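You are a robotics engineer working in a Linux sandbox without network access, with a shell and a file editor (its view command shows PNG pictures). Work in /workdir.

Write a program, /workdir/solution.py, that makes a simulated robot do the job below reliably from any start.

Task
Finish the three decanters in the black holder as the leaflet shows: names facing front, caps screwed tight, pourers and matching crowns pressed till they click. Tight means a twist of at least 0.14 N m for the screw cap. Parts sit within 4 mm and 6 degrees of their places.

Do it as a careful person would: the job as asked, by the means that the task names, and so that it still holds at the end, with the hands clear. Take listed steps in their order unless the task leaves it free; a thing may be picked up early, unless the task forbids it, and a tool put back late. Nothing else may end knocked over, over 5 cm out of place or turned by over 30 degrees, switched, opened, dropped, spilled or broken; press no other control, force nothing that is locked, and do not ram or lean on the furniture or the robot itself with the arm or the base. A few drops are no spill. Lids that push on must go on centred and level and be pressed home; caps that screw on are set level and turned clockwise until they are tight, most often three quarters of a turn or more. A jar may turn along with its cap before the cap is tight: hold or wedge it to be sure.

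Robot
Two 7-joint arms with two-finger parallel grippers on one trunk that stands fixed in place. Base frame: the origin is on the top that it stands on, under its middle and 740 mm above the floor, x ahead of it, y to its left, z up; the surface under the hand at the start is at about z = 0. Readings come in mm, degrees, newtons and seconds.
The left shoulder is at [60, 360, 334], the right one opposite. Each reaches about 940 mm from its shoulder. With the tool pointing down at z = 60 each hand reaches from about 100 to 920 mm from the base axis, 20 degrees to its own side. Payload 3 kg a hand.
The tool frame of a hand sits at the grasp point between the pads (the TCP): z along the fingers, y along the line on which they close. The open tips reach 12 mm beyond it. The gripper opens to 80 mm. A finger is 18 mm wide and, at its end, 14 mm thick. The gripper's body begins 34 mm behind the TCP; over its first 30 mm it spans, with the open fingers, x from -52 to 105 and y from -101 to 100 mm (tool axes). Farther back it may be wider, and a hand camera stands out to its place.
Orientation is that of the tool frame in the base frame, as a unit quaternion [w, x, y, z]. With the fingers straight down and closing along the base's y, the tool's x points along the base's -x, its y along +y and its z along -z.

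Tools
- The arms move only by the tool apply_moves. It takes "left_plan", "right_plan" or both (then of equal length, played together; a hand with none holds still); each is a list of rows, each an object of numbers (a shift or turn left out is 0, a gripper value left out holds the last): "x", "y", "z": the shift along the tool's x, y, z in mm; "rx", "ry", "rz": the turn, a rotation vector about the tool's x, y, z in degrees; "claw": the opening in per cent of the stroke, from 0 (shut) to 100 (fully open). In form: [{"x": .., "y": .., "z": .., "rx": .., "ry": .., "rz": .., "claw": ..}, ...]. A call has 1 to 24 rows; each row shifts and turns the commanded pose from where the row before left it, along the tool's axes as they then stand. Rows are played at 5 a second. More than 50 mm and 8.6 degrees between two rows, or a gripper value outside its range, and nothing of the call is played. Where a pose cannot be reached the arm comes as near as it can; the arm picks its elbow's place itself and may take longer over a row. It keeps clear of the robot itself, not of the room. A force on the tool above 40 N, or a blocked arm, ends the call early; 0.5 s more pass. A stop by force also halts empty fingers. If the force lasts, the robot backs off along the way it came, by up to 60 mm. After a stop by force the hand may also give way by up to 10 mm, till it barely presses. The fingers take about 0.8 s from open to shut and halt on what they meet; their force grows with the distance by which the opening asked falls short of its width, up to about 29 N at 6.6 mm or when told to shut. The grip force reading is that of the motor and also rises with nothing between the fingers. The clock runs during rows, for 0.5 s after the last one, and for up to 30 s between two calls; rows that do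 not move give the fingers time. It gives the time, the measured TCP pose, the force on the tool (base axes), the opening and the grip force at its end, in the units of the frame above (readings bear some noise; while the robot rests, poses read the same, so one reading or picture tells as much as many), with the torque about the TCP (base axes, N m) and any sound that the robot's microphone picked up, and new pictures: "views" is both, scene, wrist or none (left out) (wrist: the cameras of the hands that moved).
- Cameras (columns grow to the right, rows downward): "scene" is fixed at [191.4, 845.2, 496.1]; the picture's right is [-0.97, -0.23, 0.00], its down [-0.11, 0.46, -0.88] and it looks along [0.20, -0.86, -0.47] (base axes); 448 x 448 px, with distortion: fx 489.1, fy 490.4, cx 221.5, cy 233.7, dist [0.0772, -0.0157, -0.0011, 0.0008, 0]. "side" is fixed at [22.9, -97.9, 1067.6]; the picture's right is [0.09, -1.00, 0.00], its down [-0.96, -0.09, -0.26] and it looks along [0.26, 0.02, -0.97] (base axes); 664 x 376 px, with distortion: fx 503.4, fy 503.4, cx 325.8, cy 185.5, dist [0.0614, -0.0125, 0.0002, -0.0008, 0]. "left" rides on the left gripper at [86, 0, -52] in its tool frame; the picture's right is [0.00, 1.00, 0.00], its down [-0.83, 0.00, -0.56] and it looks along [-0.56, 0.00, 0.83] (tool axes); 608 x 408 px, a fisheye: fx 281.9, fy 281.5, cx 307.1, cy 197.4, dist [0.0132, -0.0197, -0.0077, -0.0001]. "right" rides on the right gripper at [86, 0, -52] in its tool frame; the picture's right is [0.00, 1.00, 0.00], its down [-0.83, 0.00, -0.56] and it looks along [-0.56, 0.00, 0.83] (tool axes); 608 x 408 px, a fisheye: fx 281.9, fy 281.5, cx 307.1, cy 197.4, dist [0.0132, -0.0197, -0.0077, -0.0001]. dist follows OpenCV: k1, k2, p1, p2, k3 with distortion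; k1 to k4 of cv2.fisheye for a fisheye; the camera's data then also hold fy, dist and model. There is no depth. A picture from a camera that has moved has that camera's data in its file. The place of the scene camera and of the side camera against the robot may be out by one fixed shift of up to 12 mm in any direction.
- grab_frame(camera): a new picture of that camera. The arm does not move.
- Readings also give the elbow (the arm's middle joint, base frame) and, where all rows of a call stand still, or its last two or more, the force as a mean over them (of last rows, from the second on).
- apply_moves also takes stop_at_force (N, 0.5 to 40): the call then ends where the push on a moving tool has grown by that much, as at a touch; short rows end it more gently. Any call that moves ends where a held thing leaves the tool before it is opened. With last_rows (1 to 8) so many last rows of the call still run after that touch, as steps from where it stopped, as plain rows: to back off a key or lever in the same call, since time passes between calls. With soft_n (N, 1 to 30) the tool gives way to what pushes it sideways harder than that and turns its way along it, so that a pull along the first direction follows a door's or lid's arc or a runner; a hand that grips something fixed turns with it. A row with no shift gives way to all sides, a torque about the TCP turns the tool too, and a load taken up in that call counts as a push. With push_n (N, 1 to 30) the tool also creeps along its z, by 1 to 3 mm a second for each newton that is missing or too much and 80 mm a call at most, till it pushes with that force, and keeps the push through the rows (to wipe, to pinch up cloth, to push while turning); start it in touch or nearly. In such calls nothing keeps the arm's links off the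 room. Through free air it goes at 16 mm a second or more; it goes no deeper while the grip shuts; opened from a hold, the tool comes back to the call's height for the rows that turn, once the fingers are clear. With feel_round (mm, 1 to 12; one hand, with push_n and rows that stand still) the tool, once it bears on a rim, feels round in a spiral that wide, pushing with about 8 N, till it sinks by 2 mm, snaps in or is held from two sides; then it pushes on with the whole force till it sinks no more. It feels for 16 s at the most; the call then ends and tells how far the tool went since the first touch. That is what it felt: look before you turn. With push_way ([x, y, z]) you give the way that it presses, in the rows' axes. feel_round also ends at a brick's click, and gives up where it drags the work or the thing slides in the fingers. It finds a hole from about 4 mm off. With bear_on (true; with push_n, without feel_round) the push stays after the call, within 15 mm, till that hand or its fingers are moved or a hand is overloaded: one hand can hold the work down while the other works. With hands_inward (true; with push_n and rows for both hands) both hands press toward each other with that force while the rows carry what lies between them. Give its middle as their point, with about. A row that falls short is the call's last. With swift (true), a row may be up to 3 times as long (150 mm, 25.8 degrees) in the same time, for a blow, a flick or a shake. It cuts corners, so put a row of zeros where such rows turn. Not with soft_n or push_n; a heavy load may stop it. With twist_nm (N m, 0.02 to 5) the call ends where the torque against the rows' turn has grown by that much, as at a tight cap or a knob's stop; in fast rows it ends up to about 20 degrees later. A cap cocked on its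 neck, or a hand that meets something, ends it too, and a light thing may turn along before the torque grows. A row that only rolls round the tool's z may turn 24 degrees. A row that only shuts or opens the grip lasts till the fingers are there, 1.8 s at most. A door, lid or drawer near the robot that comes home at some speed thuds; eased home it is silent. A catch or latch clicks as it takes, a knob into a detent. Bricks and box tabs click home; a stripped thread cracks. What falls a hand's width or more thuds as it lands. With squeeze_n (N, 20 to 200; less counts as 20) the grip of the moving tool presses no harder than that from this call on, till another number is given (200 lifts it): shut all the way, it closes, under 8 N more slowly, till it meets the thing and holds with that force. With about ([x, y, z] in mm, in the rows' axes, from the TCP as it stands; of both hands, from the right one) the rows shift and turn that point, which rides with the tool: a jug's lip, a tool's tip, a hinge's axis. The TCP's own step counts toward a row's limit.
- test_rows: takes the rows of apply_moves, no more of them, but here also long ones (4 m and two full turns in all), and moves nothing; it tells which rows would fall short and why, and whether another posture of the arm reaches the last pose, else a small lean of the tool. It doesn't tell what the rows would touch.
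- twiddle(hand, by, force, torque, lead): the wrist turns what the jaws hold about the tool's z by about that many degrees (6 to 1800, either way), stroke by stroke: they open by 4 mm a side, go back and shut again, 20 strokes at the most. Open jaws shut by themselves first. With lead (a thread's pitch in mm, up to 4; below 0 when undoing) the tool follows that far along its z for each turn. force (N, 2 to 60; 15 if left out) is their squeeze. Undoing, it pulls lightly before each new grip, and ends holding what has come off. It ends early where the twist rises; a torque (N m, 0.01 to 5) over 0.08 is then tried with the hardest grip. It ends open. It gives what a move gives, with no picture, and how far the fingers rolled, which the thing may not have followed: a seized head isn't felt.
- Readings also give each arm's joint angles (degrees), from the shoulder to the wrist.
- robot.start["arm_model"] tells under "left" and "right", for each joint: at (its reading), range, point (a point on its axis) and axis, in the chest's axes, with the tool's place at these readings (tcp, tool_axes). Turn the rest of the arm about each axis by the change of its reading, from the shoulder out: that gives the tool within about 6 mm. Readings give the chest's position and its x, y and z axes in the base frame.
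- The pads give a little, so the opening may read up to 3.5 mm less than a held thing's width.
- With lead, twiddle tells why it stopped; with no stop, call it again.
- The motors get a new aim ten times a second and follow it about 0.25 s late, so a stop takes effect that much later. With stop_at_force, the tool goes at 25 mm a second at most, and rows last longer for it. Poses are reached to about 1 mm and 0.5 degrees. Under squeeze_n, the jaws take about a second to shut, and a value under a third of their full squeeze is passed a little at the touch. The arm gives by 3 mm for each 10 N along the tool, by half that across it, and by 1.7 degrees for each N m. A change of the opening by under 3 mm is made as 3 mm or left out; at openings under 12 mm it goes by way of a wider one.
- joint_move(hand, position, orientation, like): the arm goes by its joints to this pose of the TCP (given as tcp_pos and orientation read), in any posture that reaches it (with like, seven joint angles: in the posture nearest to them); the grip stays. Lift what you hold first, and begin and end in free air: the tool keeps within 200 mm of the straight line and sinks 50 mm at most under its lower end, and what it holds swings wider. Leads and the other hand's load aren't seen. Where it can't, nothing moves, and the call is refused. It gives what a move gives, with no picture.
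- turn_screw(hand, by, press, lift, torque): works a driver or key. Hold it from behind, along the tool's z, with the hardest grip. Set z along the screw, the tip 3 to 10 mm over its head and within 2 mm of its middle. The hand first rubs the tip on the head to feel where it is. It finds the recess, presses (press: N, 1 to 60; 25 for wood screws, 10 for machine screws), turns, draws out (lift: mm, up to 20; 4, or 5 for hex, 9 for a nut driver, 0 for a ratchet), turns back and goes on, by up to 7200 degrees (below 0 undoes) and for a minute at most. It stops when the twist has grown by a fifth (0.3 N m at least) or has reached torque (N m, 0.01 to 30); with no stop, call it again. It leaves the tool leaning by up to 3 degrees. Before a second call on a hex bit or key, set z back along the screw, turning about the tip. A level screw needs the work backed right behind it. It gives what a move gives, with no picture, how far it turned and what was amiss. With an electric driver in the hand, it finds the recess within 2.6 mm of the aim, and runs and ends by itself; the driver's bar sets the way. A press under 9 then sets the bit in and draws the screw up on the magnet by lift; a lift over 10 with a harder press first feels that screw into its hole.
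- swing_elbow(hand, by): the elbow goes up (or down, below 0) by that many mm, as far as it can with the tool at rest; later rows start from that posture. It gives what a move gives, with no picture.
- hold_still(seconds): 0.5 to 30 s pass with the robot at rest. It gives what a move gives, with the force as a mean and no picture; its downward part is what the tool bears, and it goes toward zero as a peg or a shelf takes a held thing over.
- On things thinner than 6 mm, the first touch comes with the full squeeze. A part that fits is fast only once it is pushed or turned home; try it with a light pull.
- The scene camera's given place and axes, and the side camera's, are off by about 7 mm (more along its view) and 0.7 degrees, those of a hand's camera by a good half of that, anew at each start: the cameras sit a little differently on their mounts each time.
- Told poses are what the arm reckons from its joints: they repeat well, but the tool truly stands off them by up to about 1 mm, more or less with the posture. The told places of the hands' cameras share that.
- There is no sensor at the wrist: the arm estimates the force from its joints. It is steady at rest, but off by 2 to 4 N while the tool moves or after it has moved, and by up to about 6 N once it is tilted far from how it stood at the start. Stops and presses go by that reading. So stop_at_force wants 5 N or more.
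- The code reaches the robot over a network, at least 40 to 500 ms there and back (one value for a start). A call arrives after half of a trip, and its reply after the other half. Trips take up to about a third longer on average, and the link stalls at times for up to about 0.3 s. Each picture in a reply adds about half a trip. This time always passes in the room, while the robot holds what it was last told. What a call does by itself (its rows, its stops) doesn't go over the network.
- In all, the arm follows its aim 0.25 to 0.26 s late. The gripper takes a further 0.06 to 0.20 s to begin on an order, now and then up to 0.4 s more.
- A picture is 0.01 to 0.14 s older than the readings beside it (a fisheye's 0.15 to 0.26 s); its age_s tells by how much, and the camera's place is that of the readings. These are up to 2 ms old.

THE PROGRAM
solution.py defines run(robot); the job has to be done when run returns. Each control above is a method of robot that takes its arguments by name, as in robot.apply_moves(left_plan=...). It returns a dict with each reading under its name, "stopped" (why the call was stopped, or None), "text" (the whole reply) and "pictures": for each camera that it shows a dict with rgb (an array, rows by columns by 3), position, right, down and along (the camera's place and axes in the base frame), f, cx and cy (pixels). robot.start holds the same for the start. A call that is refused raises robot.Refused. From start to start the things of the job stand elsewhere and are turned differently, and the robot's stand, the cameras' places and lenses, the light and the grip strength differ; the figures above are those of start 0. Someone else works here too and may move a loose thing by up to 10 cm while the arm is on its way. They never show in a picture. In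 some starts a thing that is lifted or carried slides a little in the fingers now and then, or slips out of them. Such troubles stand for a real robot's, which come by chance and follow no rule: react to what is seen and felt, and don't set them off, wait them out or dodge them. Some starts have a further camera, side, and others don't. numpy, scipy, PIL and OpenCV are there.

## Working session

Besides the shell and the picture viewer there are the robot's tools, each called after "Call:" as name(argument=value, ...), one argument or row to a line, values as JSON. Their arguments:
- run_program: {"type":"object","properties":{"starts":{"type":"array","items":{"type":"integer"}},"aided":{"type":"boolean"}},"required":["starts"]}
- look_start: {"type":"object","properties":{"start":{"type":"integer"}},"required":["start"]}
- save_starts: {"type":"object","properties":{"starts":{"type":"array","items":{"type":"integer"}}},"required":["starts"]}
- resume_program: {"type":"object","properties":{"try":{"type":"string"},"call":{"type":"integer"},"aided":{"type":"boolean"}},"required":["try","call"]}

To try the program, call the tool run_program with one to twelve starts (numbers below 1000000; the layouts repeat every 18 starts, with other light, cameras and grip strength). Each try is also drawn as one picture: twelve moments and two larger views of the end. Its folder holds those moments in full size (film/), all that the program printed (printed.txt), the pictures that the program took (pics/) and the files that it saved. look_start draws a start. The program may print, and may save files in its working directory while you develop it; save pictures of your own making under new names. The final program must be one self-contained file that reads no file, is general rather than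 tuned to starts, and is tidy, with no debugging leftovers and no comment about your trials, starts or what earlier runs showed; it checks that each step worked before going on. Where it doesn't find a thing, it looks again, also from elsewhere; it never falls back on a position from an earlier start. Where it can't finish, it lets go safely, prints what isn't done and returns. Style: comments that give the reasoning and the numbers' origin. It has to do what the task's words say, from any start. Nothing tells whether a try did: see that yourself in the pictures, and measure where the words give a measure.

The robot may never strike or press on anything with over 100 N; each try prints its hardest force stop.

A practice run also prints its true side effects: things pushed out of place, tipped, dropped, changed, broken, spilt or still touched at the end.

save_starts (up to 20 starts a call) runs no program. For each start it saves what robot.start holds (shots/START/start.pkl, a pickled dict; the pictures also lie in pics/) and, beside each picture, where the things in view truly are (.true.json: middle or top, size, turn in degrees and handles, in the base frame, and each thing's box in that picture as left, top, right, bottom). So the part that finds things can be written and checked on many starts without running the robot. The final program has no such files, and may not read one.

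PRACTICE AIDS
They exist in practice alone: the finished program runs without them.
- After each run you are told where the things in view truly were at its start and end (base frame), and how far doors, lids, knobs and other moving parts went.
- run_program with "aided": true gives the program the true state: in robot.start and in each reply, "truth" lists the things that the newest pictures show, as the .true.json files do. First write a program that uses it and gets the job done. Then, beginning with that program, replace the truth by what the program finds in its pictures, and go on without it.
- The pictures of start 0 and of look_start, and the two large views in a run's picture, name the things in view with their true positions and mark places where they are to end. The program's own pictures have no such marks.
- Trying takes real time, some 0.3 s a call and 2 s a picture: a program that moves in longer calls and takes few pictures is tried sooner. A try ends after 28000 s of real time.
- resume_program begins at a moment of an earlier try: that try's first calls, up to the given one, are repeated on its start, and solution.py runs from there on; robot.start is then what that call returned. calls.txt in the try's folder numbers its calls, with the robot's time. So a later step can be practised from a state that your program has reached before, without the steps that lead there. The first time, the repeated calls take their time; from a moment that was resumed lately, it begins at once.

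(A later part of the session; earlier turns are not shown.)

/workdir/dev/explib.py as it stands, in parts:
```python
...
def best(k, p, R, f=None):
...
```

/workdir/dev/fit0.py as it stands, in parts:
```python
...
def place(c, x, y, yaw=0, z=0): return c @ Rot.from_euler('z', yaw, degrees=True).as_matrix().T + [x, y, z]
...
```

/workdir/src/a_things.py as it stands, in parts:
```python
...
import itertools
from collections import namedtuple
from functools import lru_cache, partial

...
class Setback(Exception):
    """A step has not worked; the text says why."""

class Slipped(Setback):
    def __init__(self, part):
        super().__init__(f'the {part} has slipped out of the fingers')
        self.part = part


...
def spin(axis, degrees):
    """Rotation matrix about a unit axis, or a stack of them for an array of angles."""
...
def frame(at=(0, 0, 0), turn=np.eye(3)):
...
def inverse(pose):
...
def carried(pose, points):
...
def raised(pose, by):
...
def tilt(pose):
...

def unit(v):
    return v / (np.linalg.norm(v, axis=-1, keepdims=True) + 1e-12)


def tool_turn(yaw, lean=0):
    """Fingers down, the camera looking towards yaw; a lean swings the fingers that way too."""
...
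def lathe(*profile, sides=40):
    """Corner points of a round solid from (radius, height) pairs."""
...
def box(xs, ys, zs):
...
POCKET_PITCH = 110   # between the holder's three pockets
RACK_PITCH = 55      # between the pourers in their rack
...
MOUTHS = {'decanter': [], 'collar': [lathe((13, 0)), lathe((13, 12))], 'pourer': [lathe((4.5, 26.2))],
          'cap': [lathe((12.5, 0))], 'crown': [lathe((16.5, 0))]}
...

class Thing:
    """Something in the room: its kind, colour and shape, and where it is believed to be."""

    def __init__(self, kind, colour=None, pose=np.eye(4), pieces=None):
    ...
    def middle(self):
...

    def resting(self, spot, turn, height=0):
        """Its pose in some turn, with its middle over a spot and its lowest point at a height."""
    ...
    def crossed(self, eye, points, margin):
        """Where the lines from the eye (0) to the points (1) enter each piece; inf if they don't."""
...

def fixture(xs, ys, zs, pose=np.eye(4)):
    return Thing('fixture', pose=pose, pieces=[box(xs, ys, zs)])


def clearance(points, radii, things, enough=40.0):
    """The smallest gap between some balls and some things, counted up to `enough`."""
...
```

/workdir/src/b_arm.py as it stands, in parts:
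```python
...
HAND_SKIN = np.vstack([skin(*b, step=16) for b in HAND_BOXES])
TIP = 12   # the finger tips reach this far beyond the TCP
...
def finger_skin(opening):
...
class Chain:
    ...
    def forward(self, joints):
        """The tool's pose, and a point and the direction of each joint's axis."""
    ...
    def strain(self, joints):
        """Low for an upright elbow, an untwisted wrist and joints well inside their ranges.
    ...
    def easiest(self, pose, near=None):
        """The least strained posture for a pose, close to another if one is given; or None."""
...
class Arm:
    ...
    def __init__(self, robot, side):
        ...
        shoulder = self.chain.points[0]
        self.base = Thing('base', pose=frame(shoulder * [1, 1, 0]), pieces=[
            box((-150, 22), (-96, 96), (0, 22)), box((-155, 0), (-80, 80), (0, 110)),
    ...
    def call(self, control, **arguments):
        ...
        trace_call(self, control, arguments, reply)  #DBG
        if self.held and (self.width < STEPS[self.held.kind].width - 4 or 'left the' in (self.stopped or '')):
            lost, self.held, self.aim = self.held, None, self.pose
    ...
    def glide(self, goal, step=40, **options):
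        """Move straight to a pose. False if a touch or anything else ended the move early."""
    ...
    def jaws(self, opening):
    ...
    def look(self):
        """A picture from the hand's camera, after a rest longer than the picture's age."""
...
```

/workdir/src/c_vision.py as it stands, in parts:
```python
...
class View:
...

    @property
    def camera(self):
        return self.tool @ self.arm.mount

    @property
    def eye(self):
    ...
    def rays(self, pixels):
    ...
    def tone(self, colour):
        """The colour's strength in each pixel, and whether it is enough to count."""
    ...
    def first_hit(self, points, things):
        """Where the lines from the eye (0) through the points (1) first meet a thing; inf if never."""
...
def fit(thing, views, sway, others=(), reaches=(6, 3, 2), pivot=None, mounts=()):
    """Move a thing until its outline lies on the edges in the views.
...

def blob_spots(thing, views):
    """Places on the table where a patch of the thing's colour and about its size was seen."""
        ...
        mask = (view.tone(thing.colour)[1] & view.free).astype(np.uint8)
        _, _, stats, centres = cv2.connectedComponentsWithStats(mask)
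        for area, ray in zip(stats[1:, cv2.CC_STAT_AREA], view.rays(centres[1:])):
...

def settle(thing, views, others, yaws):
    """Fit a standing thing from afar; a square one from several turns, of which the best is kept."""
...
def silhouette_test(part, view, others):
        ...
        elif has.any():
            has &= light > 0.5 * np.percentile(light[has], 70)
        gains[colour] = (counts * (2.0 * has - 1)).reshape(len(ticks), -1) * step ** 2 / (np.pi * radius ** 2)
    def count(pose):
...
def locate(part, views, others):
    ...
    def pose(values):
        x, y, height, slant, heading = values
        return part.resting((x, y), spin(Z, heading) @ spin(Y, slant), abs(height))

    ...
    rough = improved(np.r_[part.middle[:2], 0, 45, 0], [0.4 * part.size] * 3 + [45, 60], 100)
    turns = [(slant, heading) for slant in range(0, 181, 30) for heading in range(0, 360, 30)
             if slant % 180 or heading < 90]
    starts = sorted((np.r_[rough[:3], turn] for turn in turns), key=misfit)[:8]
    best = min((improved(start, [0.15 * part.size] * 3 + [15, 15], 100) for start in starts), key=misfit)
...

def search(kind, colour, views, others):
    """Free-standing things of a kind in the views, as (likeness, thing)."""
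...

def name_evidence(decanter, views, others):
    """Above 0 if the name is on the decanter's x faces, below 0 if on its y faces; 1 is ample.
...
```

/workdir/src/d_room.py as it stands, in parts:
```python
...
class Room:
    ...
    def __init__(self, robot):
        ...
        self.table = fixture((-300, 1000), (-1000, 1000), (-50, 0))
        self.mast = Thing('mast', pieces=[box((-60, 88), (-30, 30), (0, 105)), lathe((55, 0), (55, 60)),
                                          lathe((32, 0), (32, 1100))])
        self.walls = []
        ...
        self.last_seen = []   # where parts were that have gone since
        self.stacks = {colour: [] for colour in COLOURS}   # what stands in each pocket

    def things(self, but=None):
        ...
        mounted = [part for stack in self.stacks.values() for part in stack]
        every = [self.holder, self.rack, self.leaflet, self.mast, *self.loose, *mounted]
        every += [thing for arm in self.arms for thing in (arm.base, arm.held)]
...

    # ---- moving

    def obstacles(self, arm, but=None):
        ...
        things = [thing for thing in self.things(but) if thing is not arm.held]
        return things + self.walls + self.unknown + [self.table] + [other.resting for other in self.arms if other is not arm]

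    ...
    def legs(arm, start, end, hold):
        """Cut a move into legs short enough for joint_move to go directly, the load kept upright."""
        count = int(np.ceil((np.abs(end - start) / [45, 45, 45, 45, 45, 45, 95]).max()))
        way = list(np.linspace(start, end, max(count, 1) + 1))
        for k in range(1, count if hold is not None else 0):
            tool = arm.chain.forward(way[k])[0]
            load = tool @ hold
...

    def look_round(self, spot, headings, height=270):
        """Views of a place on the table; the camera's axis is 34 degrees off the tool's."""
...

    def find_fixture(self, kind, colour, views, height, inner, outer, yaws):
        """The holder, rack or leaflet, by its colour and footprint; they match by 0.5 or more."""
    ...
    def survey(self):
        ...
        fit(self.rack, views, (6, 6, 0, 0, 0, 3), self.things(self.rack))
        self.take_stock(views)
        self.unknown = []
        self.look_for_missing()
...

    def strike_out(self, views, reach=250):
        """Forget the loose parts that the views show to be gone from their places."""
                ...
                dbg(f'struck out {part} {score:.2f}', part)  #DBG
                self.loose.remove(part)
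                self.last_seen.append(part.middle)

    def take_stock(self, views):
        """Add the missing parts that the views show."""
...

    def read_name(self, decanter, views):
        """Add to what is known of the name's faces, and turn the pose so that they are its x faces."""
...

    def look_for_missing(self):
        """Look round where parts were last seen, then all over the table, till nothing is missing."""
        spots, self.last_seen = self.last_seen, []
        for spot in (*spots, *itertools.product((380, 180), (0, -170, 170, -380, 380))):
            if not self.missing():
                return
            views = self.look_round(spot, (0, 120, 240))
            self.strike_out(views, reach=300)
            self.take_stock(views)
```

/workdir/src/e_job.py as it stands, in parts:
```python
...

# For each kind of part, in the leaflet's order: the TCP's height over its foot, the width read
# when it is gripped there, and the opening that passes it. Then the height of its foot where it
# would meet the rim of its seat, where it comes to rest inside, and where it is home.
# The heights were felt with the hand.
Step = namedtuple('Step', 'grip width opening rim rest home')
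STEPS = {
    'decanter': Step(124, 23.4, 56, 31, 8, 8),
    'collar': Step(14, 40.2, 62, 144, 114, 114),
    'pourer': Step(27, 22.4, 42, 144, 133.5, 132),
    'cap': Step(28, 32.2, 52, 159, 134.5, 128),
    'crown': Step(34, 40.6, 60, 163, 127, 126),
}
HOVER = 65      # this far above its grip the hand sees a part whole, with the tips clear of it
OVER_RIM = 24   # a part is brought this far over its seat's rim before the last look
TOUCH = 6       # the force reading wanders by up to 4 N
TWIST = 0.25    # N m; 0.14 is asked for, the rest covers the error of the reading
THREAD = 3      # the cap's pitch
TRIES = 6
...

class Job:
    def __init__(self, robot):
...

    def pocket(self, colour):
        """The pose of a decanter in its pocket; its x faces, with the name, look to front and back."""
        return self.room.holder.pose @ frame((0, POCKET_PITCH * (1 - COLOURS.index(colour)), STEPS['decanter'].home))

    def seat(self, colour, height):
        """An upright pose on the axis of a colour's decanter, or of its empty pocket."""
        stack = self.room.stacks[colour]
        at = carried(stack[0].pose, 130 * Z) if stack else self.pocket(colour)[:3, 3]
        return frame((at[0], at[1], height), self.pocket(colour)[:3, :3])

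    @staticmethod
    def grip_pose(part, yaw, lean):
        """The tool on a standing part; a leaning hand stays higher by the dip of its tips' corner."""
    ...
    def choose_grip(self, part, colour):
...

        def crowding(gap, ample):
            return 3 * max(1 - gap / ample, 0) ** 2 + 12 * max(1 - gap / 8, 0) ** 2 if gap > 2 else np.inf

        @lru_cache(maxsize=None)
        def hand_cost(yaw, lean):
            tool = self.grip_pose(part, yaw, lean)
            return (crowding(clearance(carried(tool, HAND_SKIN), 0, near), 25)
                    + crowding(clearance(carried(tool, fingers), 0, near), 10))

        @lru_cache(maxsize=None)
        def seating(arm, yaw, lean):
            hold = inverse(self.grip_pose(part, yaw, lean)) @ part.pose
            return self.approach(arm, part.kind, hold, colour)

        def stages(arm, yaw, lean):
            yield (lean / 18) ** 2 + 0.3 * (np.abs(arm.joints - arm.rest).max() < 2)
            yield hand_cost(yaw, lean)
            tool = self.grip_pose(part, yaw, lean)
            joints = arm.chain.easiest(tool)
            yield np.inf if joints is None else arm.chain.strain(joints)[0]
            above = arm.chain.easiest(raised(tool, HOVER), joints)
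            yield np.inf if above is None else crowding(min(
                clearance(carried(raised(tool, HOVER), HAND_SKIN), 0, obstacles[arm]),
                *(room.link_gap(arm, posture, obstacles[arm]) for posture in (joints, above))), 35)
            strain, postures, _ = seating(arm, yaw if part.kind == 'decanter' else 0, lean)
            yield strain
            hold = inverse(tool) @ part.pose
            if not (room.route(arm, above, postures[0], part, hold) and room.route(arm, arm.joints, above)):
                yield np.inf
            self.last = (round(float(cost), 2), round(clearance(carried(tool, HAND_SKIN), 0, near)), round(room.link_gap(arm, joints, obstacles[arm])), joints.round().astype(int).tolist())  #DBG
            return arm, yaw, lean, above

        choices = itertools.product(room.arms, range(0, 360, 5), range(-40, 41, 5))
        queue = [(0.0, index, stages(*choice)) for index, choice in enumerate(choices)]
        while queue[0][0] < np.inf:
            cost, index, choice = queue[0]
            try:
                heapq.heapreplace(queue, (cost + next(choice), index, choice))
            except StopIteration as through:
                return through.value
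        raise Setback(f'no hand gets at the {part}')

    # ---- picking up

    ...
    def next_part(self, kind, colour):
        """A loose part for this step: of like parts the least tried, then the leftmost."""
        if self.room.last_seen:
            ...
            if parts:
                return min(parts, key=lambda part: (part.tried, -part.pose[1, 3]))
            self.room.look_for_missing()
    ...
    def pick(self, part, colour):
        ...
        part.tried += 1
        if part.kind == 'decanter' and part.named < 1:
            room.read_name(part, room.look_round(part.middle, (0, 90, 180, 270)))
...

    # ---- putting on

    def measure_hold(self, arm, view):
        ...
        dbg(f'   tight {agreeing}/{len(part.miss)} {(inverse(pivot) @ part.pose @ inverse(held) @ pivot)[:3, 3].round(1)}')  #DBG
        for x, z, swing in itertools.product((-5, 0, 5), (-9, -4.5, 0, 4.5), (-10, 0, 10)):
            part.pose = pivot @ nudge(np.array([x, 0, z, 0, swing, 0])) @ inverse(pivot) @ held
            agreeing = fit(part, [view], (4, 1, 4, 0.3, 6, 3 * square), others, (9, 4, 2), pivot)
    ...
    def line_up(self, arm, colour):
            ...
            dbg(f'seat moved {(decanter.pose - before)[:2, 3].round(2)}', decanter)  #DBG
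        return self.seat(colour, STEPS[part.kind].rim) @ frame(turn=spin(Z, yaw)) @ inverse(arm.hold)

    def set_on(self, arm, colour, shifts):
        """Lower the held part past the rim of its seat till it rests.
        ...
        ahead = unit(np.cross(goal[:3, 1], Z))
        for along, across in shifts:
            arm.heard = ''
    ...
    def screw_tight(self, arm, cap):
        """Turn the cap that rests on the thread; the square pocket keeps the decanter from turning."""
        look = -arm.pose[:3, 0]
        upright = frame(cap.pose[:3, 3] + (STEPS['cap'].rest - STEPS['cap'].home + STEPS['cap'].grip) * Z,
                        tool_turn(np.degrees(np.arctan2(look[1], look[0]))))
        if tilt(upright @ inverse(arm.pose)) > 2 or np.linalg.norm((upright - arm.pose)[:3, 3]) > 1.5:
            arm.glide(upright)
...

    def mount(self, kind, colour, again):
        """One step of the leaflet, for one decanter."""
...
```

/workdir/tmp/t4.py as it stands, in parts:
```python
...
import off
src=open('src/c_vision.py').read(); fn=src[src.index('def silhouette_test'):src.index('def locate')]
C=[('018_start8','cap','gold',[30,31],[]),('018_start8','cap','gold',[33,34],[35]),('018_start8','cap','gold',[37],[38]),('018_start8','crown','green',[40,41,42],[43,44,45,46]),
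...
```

```bash
cd /workdir; cp -r src src_017; python3 - <<'E'
def edit(p,*pairs):
    s=open(p).read()
    for a,b in pairs:
        if isinstance(a,tuple):
            i=s.index(a[0]); j=s.index(a[1],i) if a[1] else len(s); s=s[:i]+b+s[j:]
        else:
            assert s.count(a)==1,(p,a,s.count(a)); s=s.replace(a,b)
    open(p,'w').write(s)
open('dev/ed.py','w').write('''def edit(p,*pairs):
    p='/workdir/src/'+p; s=open(p).read()
    for a,b in pairs:
        if isinstance(a,tuple):
            i=s.index(a[0]); j=s.index(a[1],i) if a[1] else len(s); s=s[:i]+b+s[j:]
        else:
            assert s.count(a)==1,(p,a,s.count(a)); s=s.replace(a,b)
    open(p,'w').write(s)
''')
edit('src/a_things.py',
("""class Slipped(Setback):
    def __init__(self, part):
        super().__init__(f'the {part} has slipped out of the fingers')
        self.part = part
""","""class Slipped(Setback):
    def __init__(self, part):
        super().__init__(f'the {part} has slipped out of the fingers')
        self.part = part
"""),
("from collections import namedtuple","from collections import Counter, namedtuple"),
("""def unit(v):""","""def heading(direction):
    return float(np.degrees(np.arctan2(direction[1], direction[0])))


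def unit(v):"""),
("""    def resting(self, spot""","""    @property
    def fallen(self):
        return tilt(self.pose) > 10

    def resting(self, spot"""),
("""def fixture(xs, ys, zs, pose=np.eye(4)):
    return Thing('fixture', pose=pose, pieces=[box(xs, ys, zs)])
""","""def fixture(xs, ys, zs, pose=np.eye(4)):
    return Thing('fixture', 'pale', pose, [box(xs, ys, zs)])
"""),
("""

class Thing:""","""
# For each kind of part, in the leaflet's order: the TCP's height over its foot, the width read
# when it is gripped there, and the opening that passes it; the height of its waist, by which it
# is taken when it has fallen. Then the height of its foot where it would meet the rim of its
# seat, where it comes to rest inside, and where it is home. These were felt with the hand.
Step = namedtuple('Step', 'grip width opening waist rim rest home')
STEPS = {
    'decanter': Step(124, 23.4, 56, 122, 31, 8, 8),
    'collar': Step(14, 40.2, 62, 6, 144, 114, 114),
    'pourer': Step(27, 22.4, 42, 16, 144, 133.5, 132),
    'cap': Step(28, 32.2, 52, 20, 159, 134.5, 128),
    'crown': Step(34, 40.6, 60, 26, 163, 127, 126),
}


class Thing:"""))
edit('src/b_arm.py',
("Thing('base', pose=frame(shoulder * [1, 1, 0]), pieces=[","Thing('base', 'pale', frame(shoulder * [1, 1, 0]), ["),
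("self.width < STEPS[self.held.kind].width - 4 or 'left the' in (self.stopped or '')","self.width < 6 or 'left the tool' in (self.stopped or '')"))
edit('src/c_vision.py',
(("def blob_spots(","        _, _, stats"),'''def blob_spots(thing, views, others):
    """Places on the table where a patch of the thing's colour and about its size was seen."""
    spots = []
    height = thing.middle[2]
    alike = [other for other in others if other.colour == thing.colour]
    for view in views:
        mask = (view.tone(thing.colour)[1] & view.free).astype(np.uint8)
        rows, columns = np.nonzero(mask)
        mask[rows, columns] = np.isinf(view.first_hit(view.eye + view.rays(np.c_[columns, rows]), alike))
'''),
("has &= light > 0.5 * np.percentile","has &= light > 0.55 * np.percentile"),
("""        x, y, height, slant, heading = values
        return part.resting((x, y), spin(Z, heading) @ spin(Y, slant), abs(height))""",
"""        x, y, height, slant, yaw = values   # nothing that it could lie on is higher than the holder
        return part.resting((x, y), spin(Z, yaw) @ spin(Y, slant), min(abs(height), 30))"""),
("""    turns = [(slant, heading) for slant in range(0, 181, 30) for heading in range(0, 360, 30)
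             if slant % 180 or heading < 90]
    starts = sorted((np.r_[rough[:3], turn] for turn in turns), key=misfit)[:8]""",
"""    turns = [(slant, yaw) for slant in range(0, 181, 90 if part.kind == 'decanter' else 30)
             for yaw in range(0, 360, 30) if slant % 180 or yaw < 90]
    starts = sorted((np.r_[rough[:3], turn] for turn in turns), key=misfit)[:10]"""),
(("def search(kind","def name_evidence"),'''def search(kind, colour, views, others, place):
    """Things of a kind on the table, as (likeness, thing); `place` is settle or locate."""
    found = []
    for spot in blob_spots(Thing(kind, colour), views, others):
        thing = Thing(kind, colour, frame([*spot, 0]))
        if clearance(thing.middle[None], 0, others) > 0 and (likeness(thing, views, others) or 0) > 0.05:
            place(thing, views, others)
            found.append((likeness(thing, views, others) or 0, thing))
    return found


'''),
("def settle(thing, views, others, yaws):","def settle(thing, views, others, yaws=(0, 30, 60)):"))
edit('src/d_room.py',
("""Thing('mast', pieces=[box((-60, 88), (-30, 30), (0, 105)), lathe((55, 0), (55, 60)),
                                          lathe((32, 0), (32, 1100))])""","""Thing('mast', 'pale', pieces=[box((-60, 88), (-30, 30), (0, 105)), lathe((55, 0), (55, 60)),
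                                                  lathe((32, 0), (32, 1100))])"""),
("every = [self.holder, self.rack, self.leaflet, self.mast, *self.loose, *mounted]","every = [self.holder, self.rack, self.leaflet, self.mast, *self.walls, *self.loose, *mounted]"),
("""    # ---- moving
""",'''    def pocket(self, colour):
        """The pose of a decanter in its pocket; its x faces, with the name, look to front and back."""
        return self.holder.pose @ frame((0, POCKET_PITCH * (1 - COLOURS.index(colour)), STEPS['decanter'].home))

    def seat(self, colour, height):
        """An upright pose on the axis of a colour's decanter, or of its empty pocket."""
        stack = self.stacks[colour]
        at = carried(stack[0].pose, 130 * Z) if stack else self.pocket(colour)[:3, 3]
        return frame((at[0], at[1], height), self.pocket(colour)[:3, :3])

    # ---- moving
'''),
("return things + self.walls + self.unknown + [self.table] + [other.resting","return things + self.unknown + [self.table] + [other.resting"),
("go directly, the load kept upright.","go directly; an upright load stays so."),
("        for k in range(1, count if hold is not None else 0):\n","""        upright = hold is not None and all(tilt(arm.chain.forward(joints)[0] @ hold) < 10 for joints in (start, end))
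        for k in range(1, count if upright else 0):
"""),
(("    def look_round(","    def find_fixture"),'''    def look_round(self, spot, headings, height=270, part=None):
        """Views of a place on the table, or of a part there; the camera's axis is 34 degrees off the tool's.

        Where no hand gets, or the part would be hidden, a view from nearby or from higher up will do.
        """
        views = []
        for yaw in headings:
            for up, turn, lean in itertools.product((0, 70), (0, 25, -25), (0, -20)):
                tool = frame(turn=tool_turn(yaw + turn, lean))
                offset, sight = (tool @ self.arms[0].mount)[:3, [3, 2]].T
                eye = np.r_[spot[:2], 0] + sight * (height + up + offset[2]) / sight[2]
                if part and any((other.crossed(eye, part.middle[None], 0) < 1).any() for other in self.things(part)):
                    continue
                view = self.look_from(frame(eye - offset) @ tool, self.arms)
                views += view
                if view:
                    break
        return views

'''),
(("    def take_stock(","    def read_name"),'''    def lacks(self, part):
        """Whether such a part is missing, and its place not taken by another."""
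        return ((part.kind, part.colour) in self.missing()
                and all(np.linalg.norm(part.middle - other.middle) > 0.8 * part.size for other in self.loose))

    def check_places(self, views):
        """Add the pourers in the rack, and missing parts that have dropped onto a seat."""
        parts = [Thing('pourer', 'pale', self.rack.pose @ frame((0, slot * RACK_PITCH, 2))) for slot in (-1, 0, 1)]
        for (kind, colour), pocket in itertools.product(sorted(set(self.missing())), COLOURS):
            if self.in_turn == kind and len(self.stacks[pocket]) == list(STEPS).index(kind):
                parts.append(Thing(kind, colour, self.seat(pocket, STEPS[kind].rest)))
        for part in parts:
            if self.lacks(part) and (likeness(part, views, self.things()) or 0) > LIKELY:
                self.loose.append(part)
                dbg(f'in place {part} {likeness(part, views, self.things(part)):.2f}', part)  #DBG

    def search(self, kinds, views, place):
        """Candidates for the missing parts of some kinds, the likeliest first."""
        found = [pair for kind, colour in sorted(set(self.missing())) if kind in kinds
                 for pair in search(kind, colour, views, self.things(), place)]
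        dbg(f'search {[(str(part), round(score, 2), part.middle.round().tolist()) for score, part in found]}')  #DBG
        return [part for score, part in sorted(found, key=lambda pair: -pair[0]) if score > LIKELY]

    def take_stock(self, views):
        """Add the parts that stand on the table. The tall ones come first, as they hide others."""
        for kinds in (('decanter',), ('crown',), ('cap', 'collar')):
            known = len(self.loose)
            for part in self.search(kinds, views, settle):
                if self.lacks(part) and clearance(np.r_[part.middle[:2], 5][None], 0, self.things()) > 5:
                    self.loose.append(part)
            for part in self.loose[known:]:
                if part.kind == 'decanter':   # once more, now that it is known which hides which
                    settle(part, views, self.things(part), (-12, 0, 12))
                    self.read_name(part, views)
                dbg(f'found {part} named {part.named:.1f}', part)  #DBG

    def examine(self, part):
        """Look at a part from close by, to see if it is there and how it stands or lies."""
        self.loose.append(part)
        views = self.look_round(part.middle, (45, 135, 225, 315), 140 + 0.7 * part.size, part)
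        others = self.things(part)
        locate(part, views, others)
        if not part.fallen and part.pose[2, 3] < 4:
            part.pose = part.resting(part.middle[:2], spin(Z, heading(part.pose[:3, 1])))
            if part.kind == 'decanter':
                settle(part, views, others, (-6, 0, 6))
                part.named = 0.0
                self.read_name(part, views)
        dbg(f'examined {part} in {len(views)} views: tilt {tilt(part.pose):.0f} az {heading(part.pose[:3, 2]):.0f} like {likeness(part, views, others)}', part)  #DBG
        self.strike_out(views)

'''),
("""        self.take_stock(views)
        self.unknown = []""","""        self.check_places(views)
        self.take_stock(views)
        self.unknown = []"""),
("        self.stacks = {","        self.in_turn = None   # the kind of part that is being put on\n        self.stacks = {"),
(("    def look_for_missing",None),'''    def look_for_missing(self):
        """Look round where parts were last seen, then all over the table, till nothing is missing."""
        spots = self.last_seen[::-1]
        first = spots[0][:2] if spots else np.array([300, 0])
        spots += sorted(itertools.product((170, 420), (0, -220, 220, -440, 440)),
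                        key=lambda spot: np.linalg.norm(first - spot))
        for spot in spots:
            if not self.missing():
                break
            views = self.look_round(spot, (0, 120, 240))
            self.strike_out(views, reach=300)
            self.check_places(views)
            for part in self.search(STEPS, views, locate):
                if self.lacks(part):
                    self.examine(part)
        self.last_seen = []

'''))
edit('src/e_job.py',
(("# For each kind of part","HOVER = 65"),""),
(("class Job:","    # ---- picking up"),'''def crowding(gap, ample):
    """The cost of a gap that is less than ample."""
    return 3 * max(1 - gap / ample, 0) ** 2 + 12 * max(1 - gap / 8, 0) ** 2 if gap > 2 else np.inf


def cheapest(choices):
    """The result of the cheapest choice, or None.

    Each choice is a generator that runs up its cost in stages, the quick ones first. Only the
    cheapest so far is taken further, so the first to get through is the best.
    """
    queue = [(0.0, index, choice) for index, choice in enumerate(choices)]
    while queue and queue[0][0] < np.inf:
        cost, index, choice = queue[0]
        try:
            heapq.heapreplace(queue, (cost + next(choice), index, choice))
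        except StopIteration as through:
            dbg(f'   cheapest {cost:.2f}')  #DBG
            return through.value
    return None


def tip_dip(lean):
    """How far the lowest corner of the finger tips hangs below the TCP."""
    return TIP * np.cos(np.radians(lean)) + 9 * abs(np.sin(np.radians(lean)))


def standing_grip(part, yaw, lean):
    """The tool's pose on a standing part; the tips go equally deep at any lean."""
    return frame(carried(part.pose, (STEPS[part.kind].grip - TIP + tip_dip(lean)) * Z), tool_turn(yaw, lean))


def fallen_grip(part, yaw, lean, up=0):
    """The tool's pose on a fallen part, and the opening that passes it.

    Closing across it, the outer half of the pads takes its waist. Closing along it, they
    take its ends, high enough to meet the rim of its mouth.
    """
    turn, step = tool_turn(yaw, lean), STEPS[part.kind]
    at, opening = carried(part.pose, step.waist * Z) - 4 * turn[:, 2], step.opening - 4
    corners = carried(part.pose, part.corners)
    if abs(turn[:, 1] @ part.pose[:3, 2]) > 0.5:
        at, opening = part.middle + MOUTHS[part.kind][0][0, 0] * Z, np.ptp(corners @ turn[:, 1]) + 16
    at[2] = max(at[2], corners[:, 2].min() + tip_dip(lean) + 2) + up
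    return frame(at, turn), opening


def ways_down(part, hold):
    """The leans with which a held part can be set on the table, as (cost, lean), the best first.

    A part tilted by up to 17 degrees drops onto its foot (the least steady, the decanter, tips
    at 23). If it can't be stood up yet, lying is better than standing on its head.
    """
    ways = []
    for lean in range(-60, 61, 3):
        pose = part.resting((0, 0), tool_turn(0, lean) @ hold[:3, :3])
        tool, slant = pose @ inverse(hold), tilt(pose)
        if carried(tool, HAND_SKIN)[:, 2].min() > 4 and tool[2, 3] > tip_dip(lean):
            cost = (slant / 8) ** 2 if slant < 17 else 15 + ((slant - 90) / 15) ** 2 if 60 < slant < 120 else 30
            ways.append((cost + (lean / 50) ** 2, lean))
    return sorted(ways)


class Job:
    def __init__(self, robot):
        self.room = Room(robot)
        self.setback = None   # the latest, till the hands have recovered from it

    # ---- planning

    def approach(self, arm, kind, hold, colour):
        """The easiest way to hold a part over its seat: (cost, postures, the part's last yaw).

        A decanter can go in two ways round. Round parts go on in any turn, and two postures a
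        quarter turn apart are chosen, for two looks at the decanter.
        """
        room, step = self.room, STEPS[kind]
        yaws = (0, 180) if kind == 'decanter' else range(0, 360, 30)
        seated = {yaw: room.seat(colour, step.home) @ frame(turn=spin(Z, yaw)) @ inverse(hold) for yaw in yaws}
        postures = {yaw: arm.chain.easiest(raised(seated[yaw], step.rim + OVER_RIM - step.home)) for yaw in yaws}
        beside = [part for other in COLOURS if other != colour for part in room.stacks[other]]
        options = []
        for yaw, turn in itertools.product(yaws, (0,) if kind == 'decanter' else (90, -90)):
            first, last = postures[(yaw + turn) % 360], postures[yaw]
            if first is not None and last is not None and np.abs(first - last).max() < 120:
                cost = (arm.chain.strain([first, last]).mean() + ((last[6] - arm.chain.range[6].mean()) / 200) ** 2
                        + crowding(clearance(carried(seated[yaw], HAND_SKIN), 0, beside), 18))
                options.append((cost, [first, last] if turn else [last], yaw))
        return min(options, key=lambda option: option[0], default=(np.inf, None, None))

    def access(self, arm, tool, opening, part):
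        """The costs of bringing a hand down to a part; returns the posture above it."""
        room = self.room
        hand, fingers = carried(tool, HAND_SKIN), finger_skin(opening)
        if not part.fallen:   # the very tips come close to the rack or the seat by design
            fingers = fingers[fingers[:, 2] < TIP - 5]
        near = [thing for thing in room.things(part) if thing is not arm.held]
        yield crowding(clearance(hand, 0, near), 25) if hand[:, 2].min() > 4 else np.inf
        yield crowding(clearance(carried(tool, fingers), 0, near), 10)
        joints = arm.chain.easiest(tool)
        yield np.inf if joints is None else arm.chain.strain(joints)[0]
        above, obstacles = arm.chain.easiest(raised(tool, HOVER), joints), room.obstacles(arm, part)
        yield np.inf if above is None else crowding(min(
            clearance(hand + HOVER * Z, 0, obstacles),
            *(room.link_gap(arm, posture, obstacles) for posture in (joints, above))), 35)
        return above

    def choose_grip(self, part, colour):
        """The grip that leaves most room and strains the joints least, here and where the part goes.

        Returns the arm, its posture above the part, the opening, and a function for the tool's
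        pose, which follows the part's.
        """
        room = self.room

        @lru_cache(maxsize=None)
        def seating(arm, yaw, lean):
            return self.approach(arm, part.kind, inverse(standing_grip(part, yaw, lean)) @ part.pose, colour)

        def to_mount(arm, yaw, lean):
            yield (lean / 18) ** 2 + 0.3 * (np.abs(arm.joints - arm.rest).max() < 2)
            tool, opening = standing_grip(part, yaw, lean), STEPS[part.kind].opening
            above = yield from self.access(arm, tool, opening, part)
            cost, postures, _ = seating(arm, yaw if part.kind == 'decanter' else 0, lean)
            yield cost
            if not (room.route(arm, above, postures[0], part, inverse(tool) @ part.pose)
                    and room.route(arm, arm.joints, above)):
                yield np.inf
            return arm, above, opening, tool

        def to_stand_up(arm, yaw, lean, up):
            tool, opening = fallen_grip(part, yaw, lean, up)
            tips = tool[2, 3] - tip_dip(lean)
            yield (up / 4) ** 2 + (lean / 50) ** 2 if tips < carried(part.pose, STEPS[part.kind].waist * Z)[2] + 5 - up else np.inf
            yield min(ways_down(part, inverse(tool) @ part.pose), default=(np.inf,))[0]
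            above = yield from self.access(arm, tool, opening, part)
            if not room.route(arm, arm.joints, above):
                yield np.inf
            return arm, above, opening, tool

        if part.fallen:
            turns = 15 if tilt(part.pose) > 165 else 180 if part.kind == 'decanter' else 90
            yaws = heading(part.pose[:3, 2]) + np.arange(0, 360, turns)
            choices = itertools.starmap(to_stand_up, itertools.product(room.arms, yaws, range(-60, 61, 4), (0, 5)))
        else:
            choices = itertools.starmap(to_mount, itertools.product(room.arms, range(0, 360, 5), range(-40, 41, 5)))
        grip = cheapest(choices)
        if grip is None:
            raise Setback(f'no hand gets at the {part}')
        return grip

    def choose_spot(self, arm):
        """Where to set the held part down: the tool's pose there, and the posture above it.

        A part that will still lie needs room for the grip that stands it up.
        """
        room, part, hold = self.room, arm.held, arm.hold

        @lru_cache(maxsize=None)
        def spot_cost(spot):
            gap = clearance(np.array([[*spot, 10], [*spot, 60]]), part.size, room.things(part), 90)
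            return 2 * crowding(gap, 90) + np.linalg.norm(part.middle[:2] - spot) / 250

        def stages(way, spot, yaw):
            yield way[0] + spot_cost(spot)
            placed = Thing(part.kind, pose=part.resting(spot, tool_turn(yaw, way[1]) @ hold[:3, :3]))
            tool = placed.pose @ inverse(hold)
            yield crowding(clearance(carried(placed.pose, placed.corners), 0, room.things(part)), 30)
            above = yield from self.access(arm, tool, arm.opening, placed)
            if tilt(placed.pose) > 60:
                yield from self.access(arm, *fallen_grip(placed, heading(placed.pose[:3, 2]), -44), placed)
            if not room.route(arm, arm.joints, above, part, hold):
                yield np.inf
            return tool, above

        spots = list(itertools.product(range(140, 540, 45), range(-540, 570, 45)))
        spot = cheapest(itertools.starmap(stages, itertools.product(ways_down(part, hold)[:3], spots, range(0, 360, 30))))
        if spot is None:
            raise Setback(f'there is no room to set the {part} down')
        return spot

'''),
("""        Returns the arm, its posture above the part, the opening, and a function for the tool's
        pose, which follows the part's.
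""","""        Returns the arm, its posture above the part, the opening and the tool's pose.
"""),
("of like parts the least tried, then the leftmost.","of like parts a standing one, the least tried, the leftmost."),
("key=lambda part: (part.tried, -part.pose[1, 3]))","key=lambda part: (part.fallen, part.tried, -part.pose[1, 3]))"),
(("        if part.kind == 'decanter' and part.named < 1:","    # ---- putting on"),'''        if part.kind == 'decanter' and part.named < 1 and not part.fallen:
            room.read_name(part, room.look_round(part.middle, (0, 90, 180, 270)))
        arm, above, opening, tool = self.choose_grip(part, colour)
        dbg(f'pick {part} {arm.side} yaw {heading(-tool[:3, 0]):.0f} lean {np.degrees(np.arcsin(-tool[2, 0])):.0f} tilt {tilt(part.pose):.0f} opening {opening:.0f}', part)  #DBG
        room.travel(arm, above)
        arm.jaws(opening)

        # Someone may have moved it, or a neighbour, while the arm was on its way.
        view, planned = arm.look(), part.middle
        room.strike_out([view])
        if room.last_seen:
            raise Setback(f'something has been moved near the {part}')
        if part.kind == 'pourer' or part.fallen:
            fit(part, [view], (1.5, 1.5, 0, 0, 0, 0), room.things(part), (4, 3, 2), frame(planned))
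        else:
            settle(part, [view], room.things(part), (-6, 0, 6))
        dbg(f'refit by {(part.middle - planned).round(1)} like {likeness(part, [view], room.things(part))}', part)  #DBG

        if not self.come_down(arm, frame(part.middle - planned) @ tool, np.zeros(3), (30, 12, 0)):
            room.lose(part)
            raise Setback(f'the hand met something on its way to the {part}')
        arm.jaws(0)
        if arm.width < 6 or not part.fallen and abs(arm.width - step.width) > 2.5:
            room.lose(part)
            raise Setback(f'the fingers closed on {arm.width} mm, which is not the {part}')
        room.loose.remove(part)
        arm.held, arm.hold = part, inverse(arm.pose) @ part.pose
        if abs(arm.hold[1, 2]) < 0.5:   # the fingers have centred it
            arm.hold[1, 3] -= carried(arm.hold, step.waist * Z)[1]
        if not arm.glide(raised(arm.aim, 22), step=8) or not arm.glide(raised(arm.aim, 25), step=25):
            raise Setback(f'the {part} did not come up')
        return arm

    def put_down(self, arm):
        """Set the held part on a free spot of the table, on its foot if the hand can turn it so far."""
        room, part = self.room, arm.held
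        tool, above = self.choose_spot(arm)
        dbg(f'put down {part} at {tool[:3, 3].round()} yaw {heading(-tool[:3, 0]):.0f} lean {np.degrees(np.arcsin(-tool[2, 0])):.0f} tilt {tilt(tool @ arm.hold):.0f}')  #DBG
        room.travel(arm, above)
        if arm.glide(raised(tool, 12), step=15, stop_at_force=TOUCH + 3):
            arm.glide(raised(tool, -3), step=2, stop_at_force=TOUCH)
        dbg(f'touched {arm.pose[2, 3] - tool[2, 3]:.1f}', part)  #DBG
        arm.glide(raised(arm.pose, 1))
        arm.held = None
        arm.jaws(arm.opening + 8)
        arm.glide(raised(arm.pose, HOVER), step=15)
        room.examine(part)

'''),
("""        for x, z, swing in itertools.product((-5, 0, 5), (-9, -4.5, 0, 4.5), (-10, 0, 10)):
""","""        # A pourer's edges are too faint to tell a slide from the background: if it misses, it is taken anew.
        slides = itertools.product((-5, 0, 5), (-9, -4.5, 0, 4.5), (-10, 0, 10)) if part.kind != 'pourer' else ()
        for x, z, swing in slides:
"""),
("return self.seat(colour, STEPS[part.kind].rim)","return room.seat(colour, STEPS[part.kind].rim)"),
("def set_on(self, arm, colour, shifts):","def set_on(self, arm, colour):"),
("for along, across in shifts:","for along, across in SHIFTS:"),
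(("        look = -arm.pose[:3, 0]","        if tilt(upright @"),"""        upright = frame(cap.pose[:3, 3] + (STEPS['cap'].rest - STEPS['cap'].home + STEPS['cap'].grip) * Z,
                        tool_turn(heading(-arm.pose[:3, 0])))
"""),
(("    def mount(self",None),'''    def mount(self, kind, colour):
        """One step of the leaflet, for one decanter."""
        room, step = self.room, STEPS[kind]
        room.in_turn = kind
        for _ in range(TRIES):   # a part on its head takes two turns, and a hemmed-in one a move more
            part = self.next_part(kind, colour)
            if not part.fallen:
                break
            self.put_down(self.pick(part, colour))
        else:
            raise Setback(f'the {part} does not stand up')
        arm = self.pick(part, colour)
        self.set_on(arm, colour)
        if kind in ('pourer', 'crown'):
            self.press_home(arm)
        arm.held = None
        arm.jaws(step.opening)
        part.pose = room.seat(colour, step.home)
        if kind == 'cap':
            self.screw_tight(arm, part)
        room.stacks[colour].append(part)
        self.inspect(arm, part)

    def recover(self):
        """Open empty fingers and get the hands up; set down what they hold, to take it anew."""
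        for arm in self.room.arms:
            if not arm.held and arm.width < arm.opening - 5:
                arm.jaws(arm.opening)
            if arm.pose[2, 3] < 230:
                arm.glide(raised(arm.pose, 40), step=10)
            if arm.held:
                self.put_down(arm)

    def attempt(self, task, *arguments):
        """Try a task, after recovering from the setback before; True if it worked."""
        try:
            if self.setback:
                self.recover()
            self.setback = None
            task(*arguments)
        except Setback as setback:
            self.setback = setback
            if isinstance(setback, Slipped):
                self.room.last_seen.append(setback.part.middle)
            print(setback)
            dbg(f'SETBACK {setback}', getattr(setback, 'part', None))  #DBG
        return not self.setback

    def withdraw(self):
        for arm in self.room.arms:
            self.room.travel(arm, arm.rest)

    def finish(self):
        """Work through the leaflet; returns the steps left undone.

        The leaflet leaves the order of the decanters free, so one that gives trouble waits
        for the others, whose parts are then out of the way.
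        """
        steps, failures = list(itertools.product(STEPS, reversed(COLOURS))), Counter()
        if any(self.attempt(self.room.survey) for _ in range(TRIES)):
            while steps:
                step = min((step for step in steps if step[0] == steps[0][0]), key=lambda step: failures[step])
                if failures[step] == TRIES:
                    break
                if self.attempt(self.mount, *step):
                    steps.remove(step)
                else:
                    failures[step] += 1
        any(self.attempt(self.withdraw) for _ in range(TRIES))
        return steps


def run(robot):
    undone = Job(robot).finish()
    print('not done: ' + ', '.join(f'{colour} {kind}' for kind, colour in undone) if undone else 'done')
'''))
edit('src/d_room.py',
("""                self.loose.remove(part)
                self.last_seen.append(part.middle)
""","""                self.lose(part)
"""),
("    def strike_out(self","""    def lose(self, part):
        self.loose.remove(part)
        self.last_seen.append(part.middle)

    def strike_out(self"""))
E
sed -i 's/from functools import lru_cache, partial/from functools import lru_cache/' src/a_things.py; cat tmp/plan.py; cat tmp/sv.py
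```

```text
exec(open('dev/off.py').read())
def dbg(*a): pass
exec(open('tmp/why.py').read())
class Rob:
    Refused=Exception
def mk(s):
    r=Rob(); r.start=pickle.load(open(f'shots/{s}/start.pkl','rb')); J=Job(r); R=J.room; T=truth(s); R.unknown=[]
    c={-425:-40,-375:10,-325:60}[int(min(t['centre'][1] for t in T if t['name']=='pourer'))]
    R.holder=Thing('holder','black',frame((295,c,0))); R.rack=Thing('rack','wood',frame((245,c-330,0)))
    R.walls = [fixture(xs, ys, (0, 1500), R.holder.pose) for xs, ys in (((455, 500), (-900, 900)), ((-600, 500), (-650, -600)))]
    for t in T:
        n=t['name'].split(); p=t['centre']
        if n[-1]=='leaflet': R.leaflet=Thing('leaflet','pale',frame((p[0],p[1],0),spin(Z,t['yaw']+90))@frame((-96,0,0)))
        else: R.loose.append(Thing(n[-1],n[0] if n[0] in COLOURS else 'pale' if n[0]=='pourer' else 'gold',frame((p[0],p[1],2*(n[0]=='pourer')),spin(Z,t['yaw']+90))))
    for a in R.arms: a.joints=a.rest; a.width=60
    return J,R
if __name__=='__main__':
  for s in map(int,sys.argv[1:]):
    J,R=mk(s); t0=time.time(); print('start',s)
    for kind,col in itertools.product(STEPS,COLOURS[::-1]):
        part=J.next_part(kind,col); t1=time.time()
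        try: arm,yaw,lean,above=J.choose_grip(part,col)
        except Setback as e: print('  FAIL',part,part.pose[:2,3]); R.loose.remove(part); continue
        for o in R.arms:
            if o is not arm and o.joints is not o.rest:
                if R.route(o,o.joints,o.rest) is None: print('  NO REST'); why(R,o,o.rest)
                o.joints=o.rest
        w1=R.route(arm,arm.joints,above); (w1 is None) and why(R,arm,above); tool=J.grip_pose(part,yaw,lean); at=part.pose[:2,3].round()
        R.loose.remove(part); arm.held=part; arm.hold=inverse(tool)@part.pose; arm.width=STEPS[kind].width
        arm.joints=arm.chain.easiest(raised(tool,47),above)
        st,post,y2=J.approach(arm,kind,arm.hold,col); w2=R.route(arm,arm.joints,post[0],part,arm.hold); (w2 is None) and why(R,arm,post[0])
        hs=lambda w: None if w is None else [int(arm.chain.forward(q)[0][2,3]) for q in w]
        if J.last[0]>2.5 or time.time()-t1>6 or w1 is None or w2 is None or 'v' in sys.argv[0]: print(f'  {part} {at} {arm.side[0]} yaw {yaw} lean {lean} {J.last} seat {st:.1f} {hs(w1)} {hs(w2)} {time.time()-t1:.0f}s')
        part.pose=J.seat(col,STEPS[kind].home); R.stacks[col].append(part); arm.held=None; arm.width=60
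        arm.joints=arm.chain.easiest(raised(arm.chain.forward(post[-1])[0],20),post[-1])
    print('  ',round(time.time()-t0),'s')
# offline survey on saved views
exec(open('dev/off.py').read())
NM={'decanter':'%s decanter','crown':'%s crown','cap':'screw cap','collar':'neck collar','pourer':'pourer'}
LOG=[]
def dbg(m,part=None): LOG.append((m,part))
def survey(run,n=14):
    arms,V=load(run,range(1,n+1)); s=int(run.split('start')[1]); R=Room.__new__(Room); R.arms=list(arms.values())
    for a,y in zip(R.arms,(360,-360)): a.held=None; a.base=Thing('base',pose=frame((60,y,0)),pieces=[box((-150,22),(-96,96),(0,22)),box((-155,0),(-80,80),(0,110)),lathe((75,0),(68,150),(66,380),sides=16)])
    R.mast=Thing('mast',pieces=[box((-60,88),(-30,30),(0,105)),lathe((55,0),(55,60)),lathe((32,0),(32,1100))]); R.loose=[]; R.last_seen=[]; R.stacks={c:[] for c in COLOURS}; R.holder=R.rack=R.leaflet=None
    hi=[v for v in V if v.tool[2,3]>350]; out=''
    p,m=find_slab(hi,'black',15,(-42,42,184),(-70,70,212),range(-90,90,3)); R.holder=Thing('holder','black',p); out+=f'holder {m:.2f} '
    p,m=find_slab(hi,'pale',0,(0,40,210),(-40,40,250),range(-30,31,2)); R.leaflet=Thing('leaflet','pale',p); out+=f'leaflet {m:.2f} {six(p)[:2]} {six(p)[5]} '
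    fit(R.holder,V,(10,10,0,0,0,3),reaches=(12,8,5,3,2,2),mounts=R.arms)
    p,m=find_slab(V,'wood',14,(-22,22,85),(-42,42,105),range(-90,90,3)); R.rack=Thing('rack','wood',p); fit(R.rack,V,(6,6,0,0,0,3),R.things(R.rack)); out+=f'rack {m:.2f} {six(R.rack.pose)[:2]} '
    R.take_stock(V); return R,V,out,s
if __name__=='__main__':
  for run in sys.argv[1:]:
    LOG.clear(); R,V,out,s=survey(run); T=truth(s)
    for m,t in LOG:
        nm=NM[t.kind].replace('%s',t.colour); tt=min([x for x in T if x['name']==nm],key=lambda x:np.linalg.norm(np.array(x['centre'][:2])-t.pose[:2,3])); e=np.linalg.norm(t.pose[:2,3]-tt['centre'][:2])
        out+=f' {t.kind[:3]} {m.split()[-3 if "named" in m else -1]}({e:.1f})'
        if t.kind=='decanter': out+=f'y{(six(t.pose)[5]+90-tt["yaw"]+90)%180-90:.1f}n{t.named:.1f}'
    print(run,out,'MISSING' if R.missing() else '',R.missing())
```

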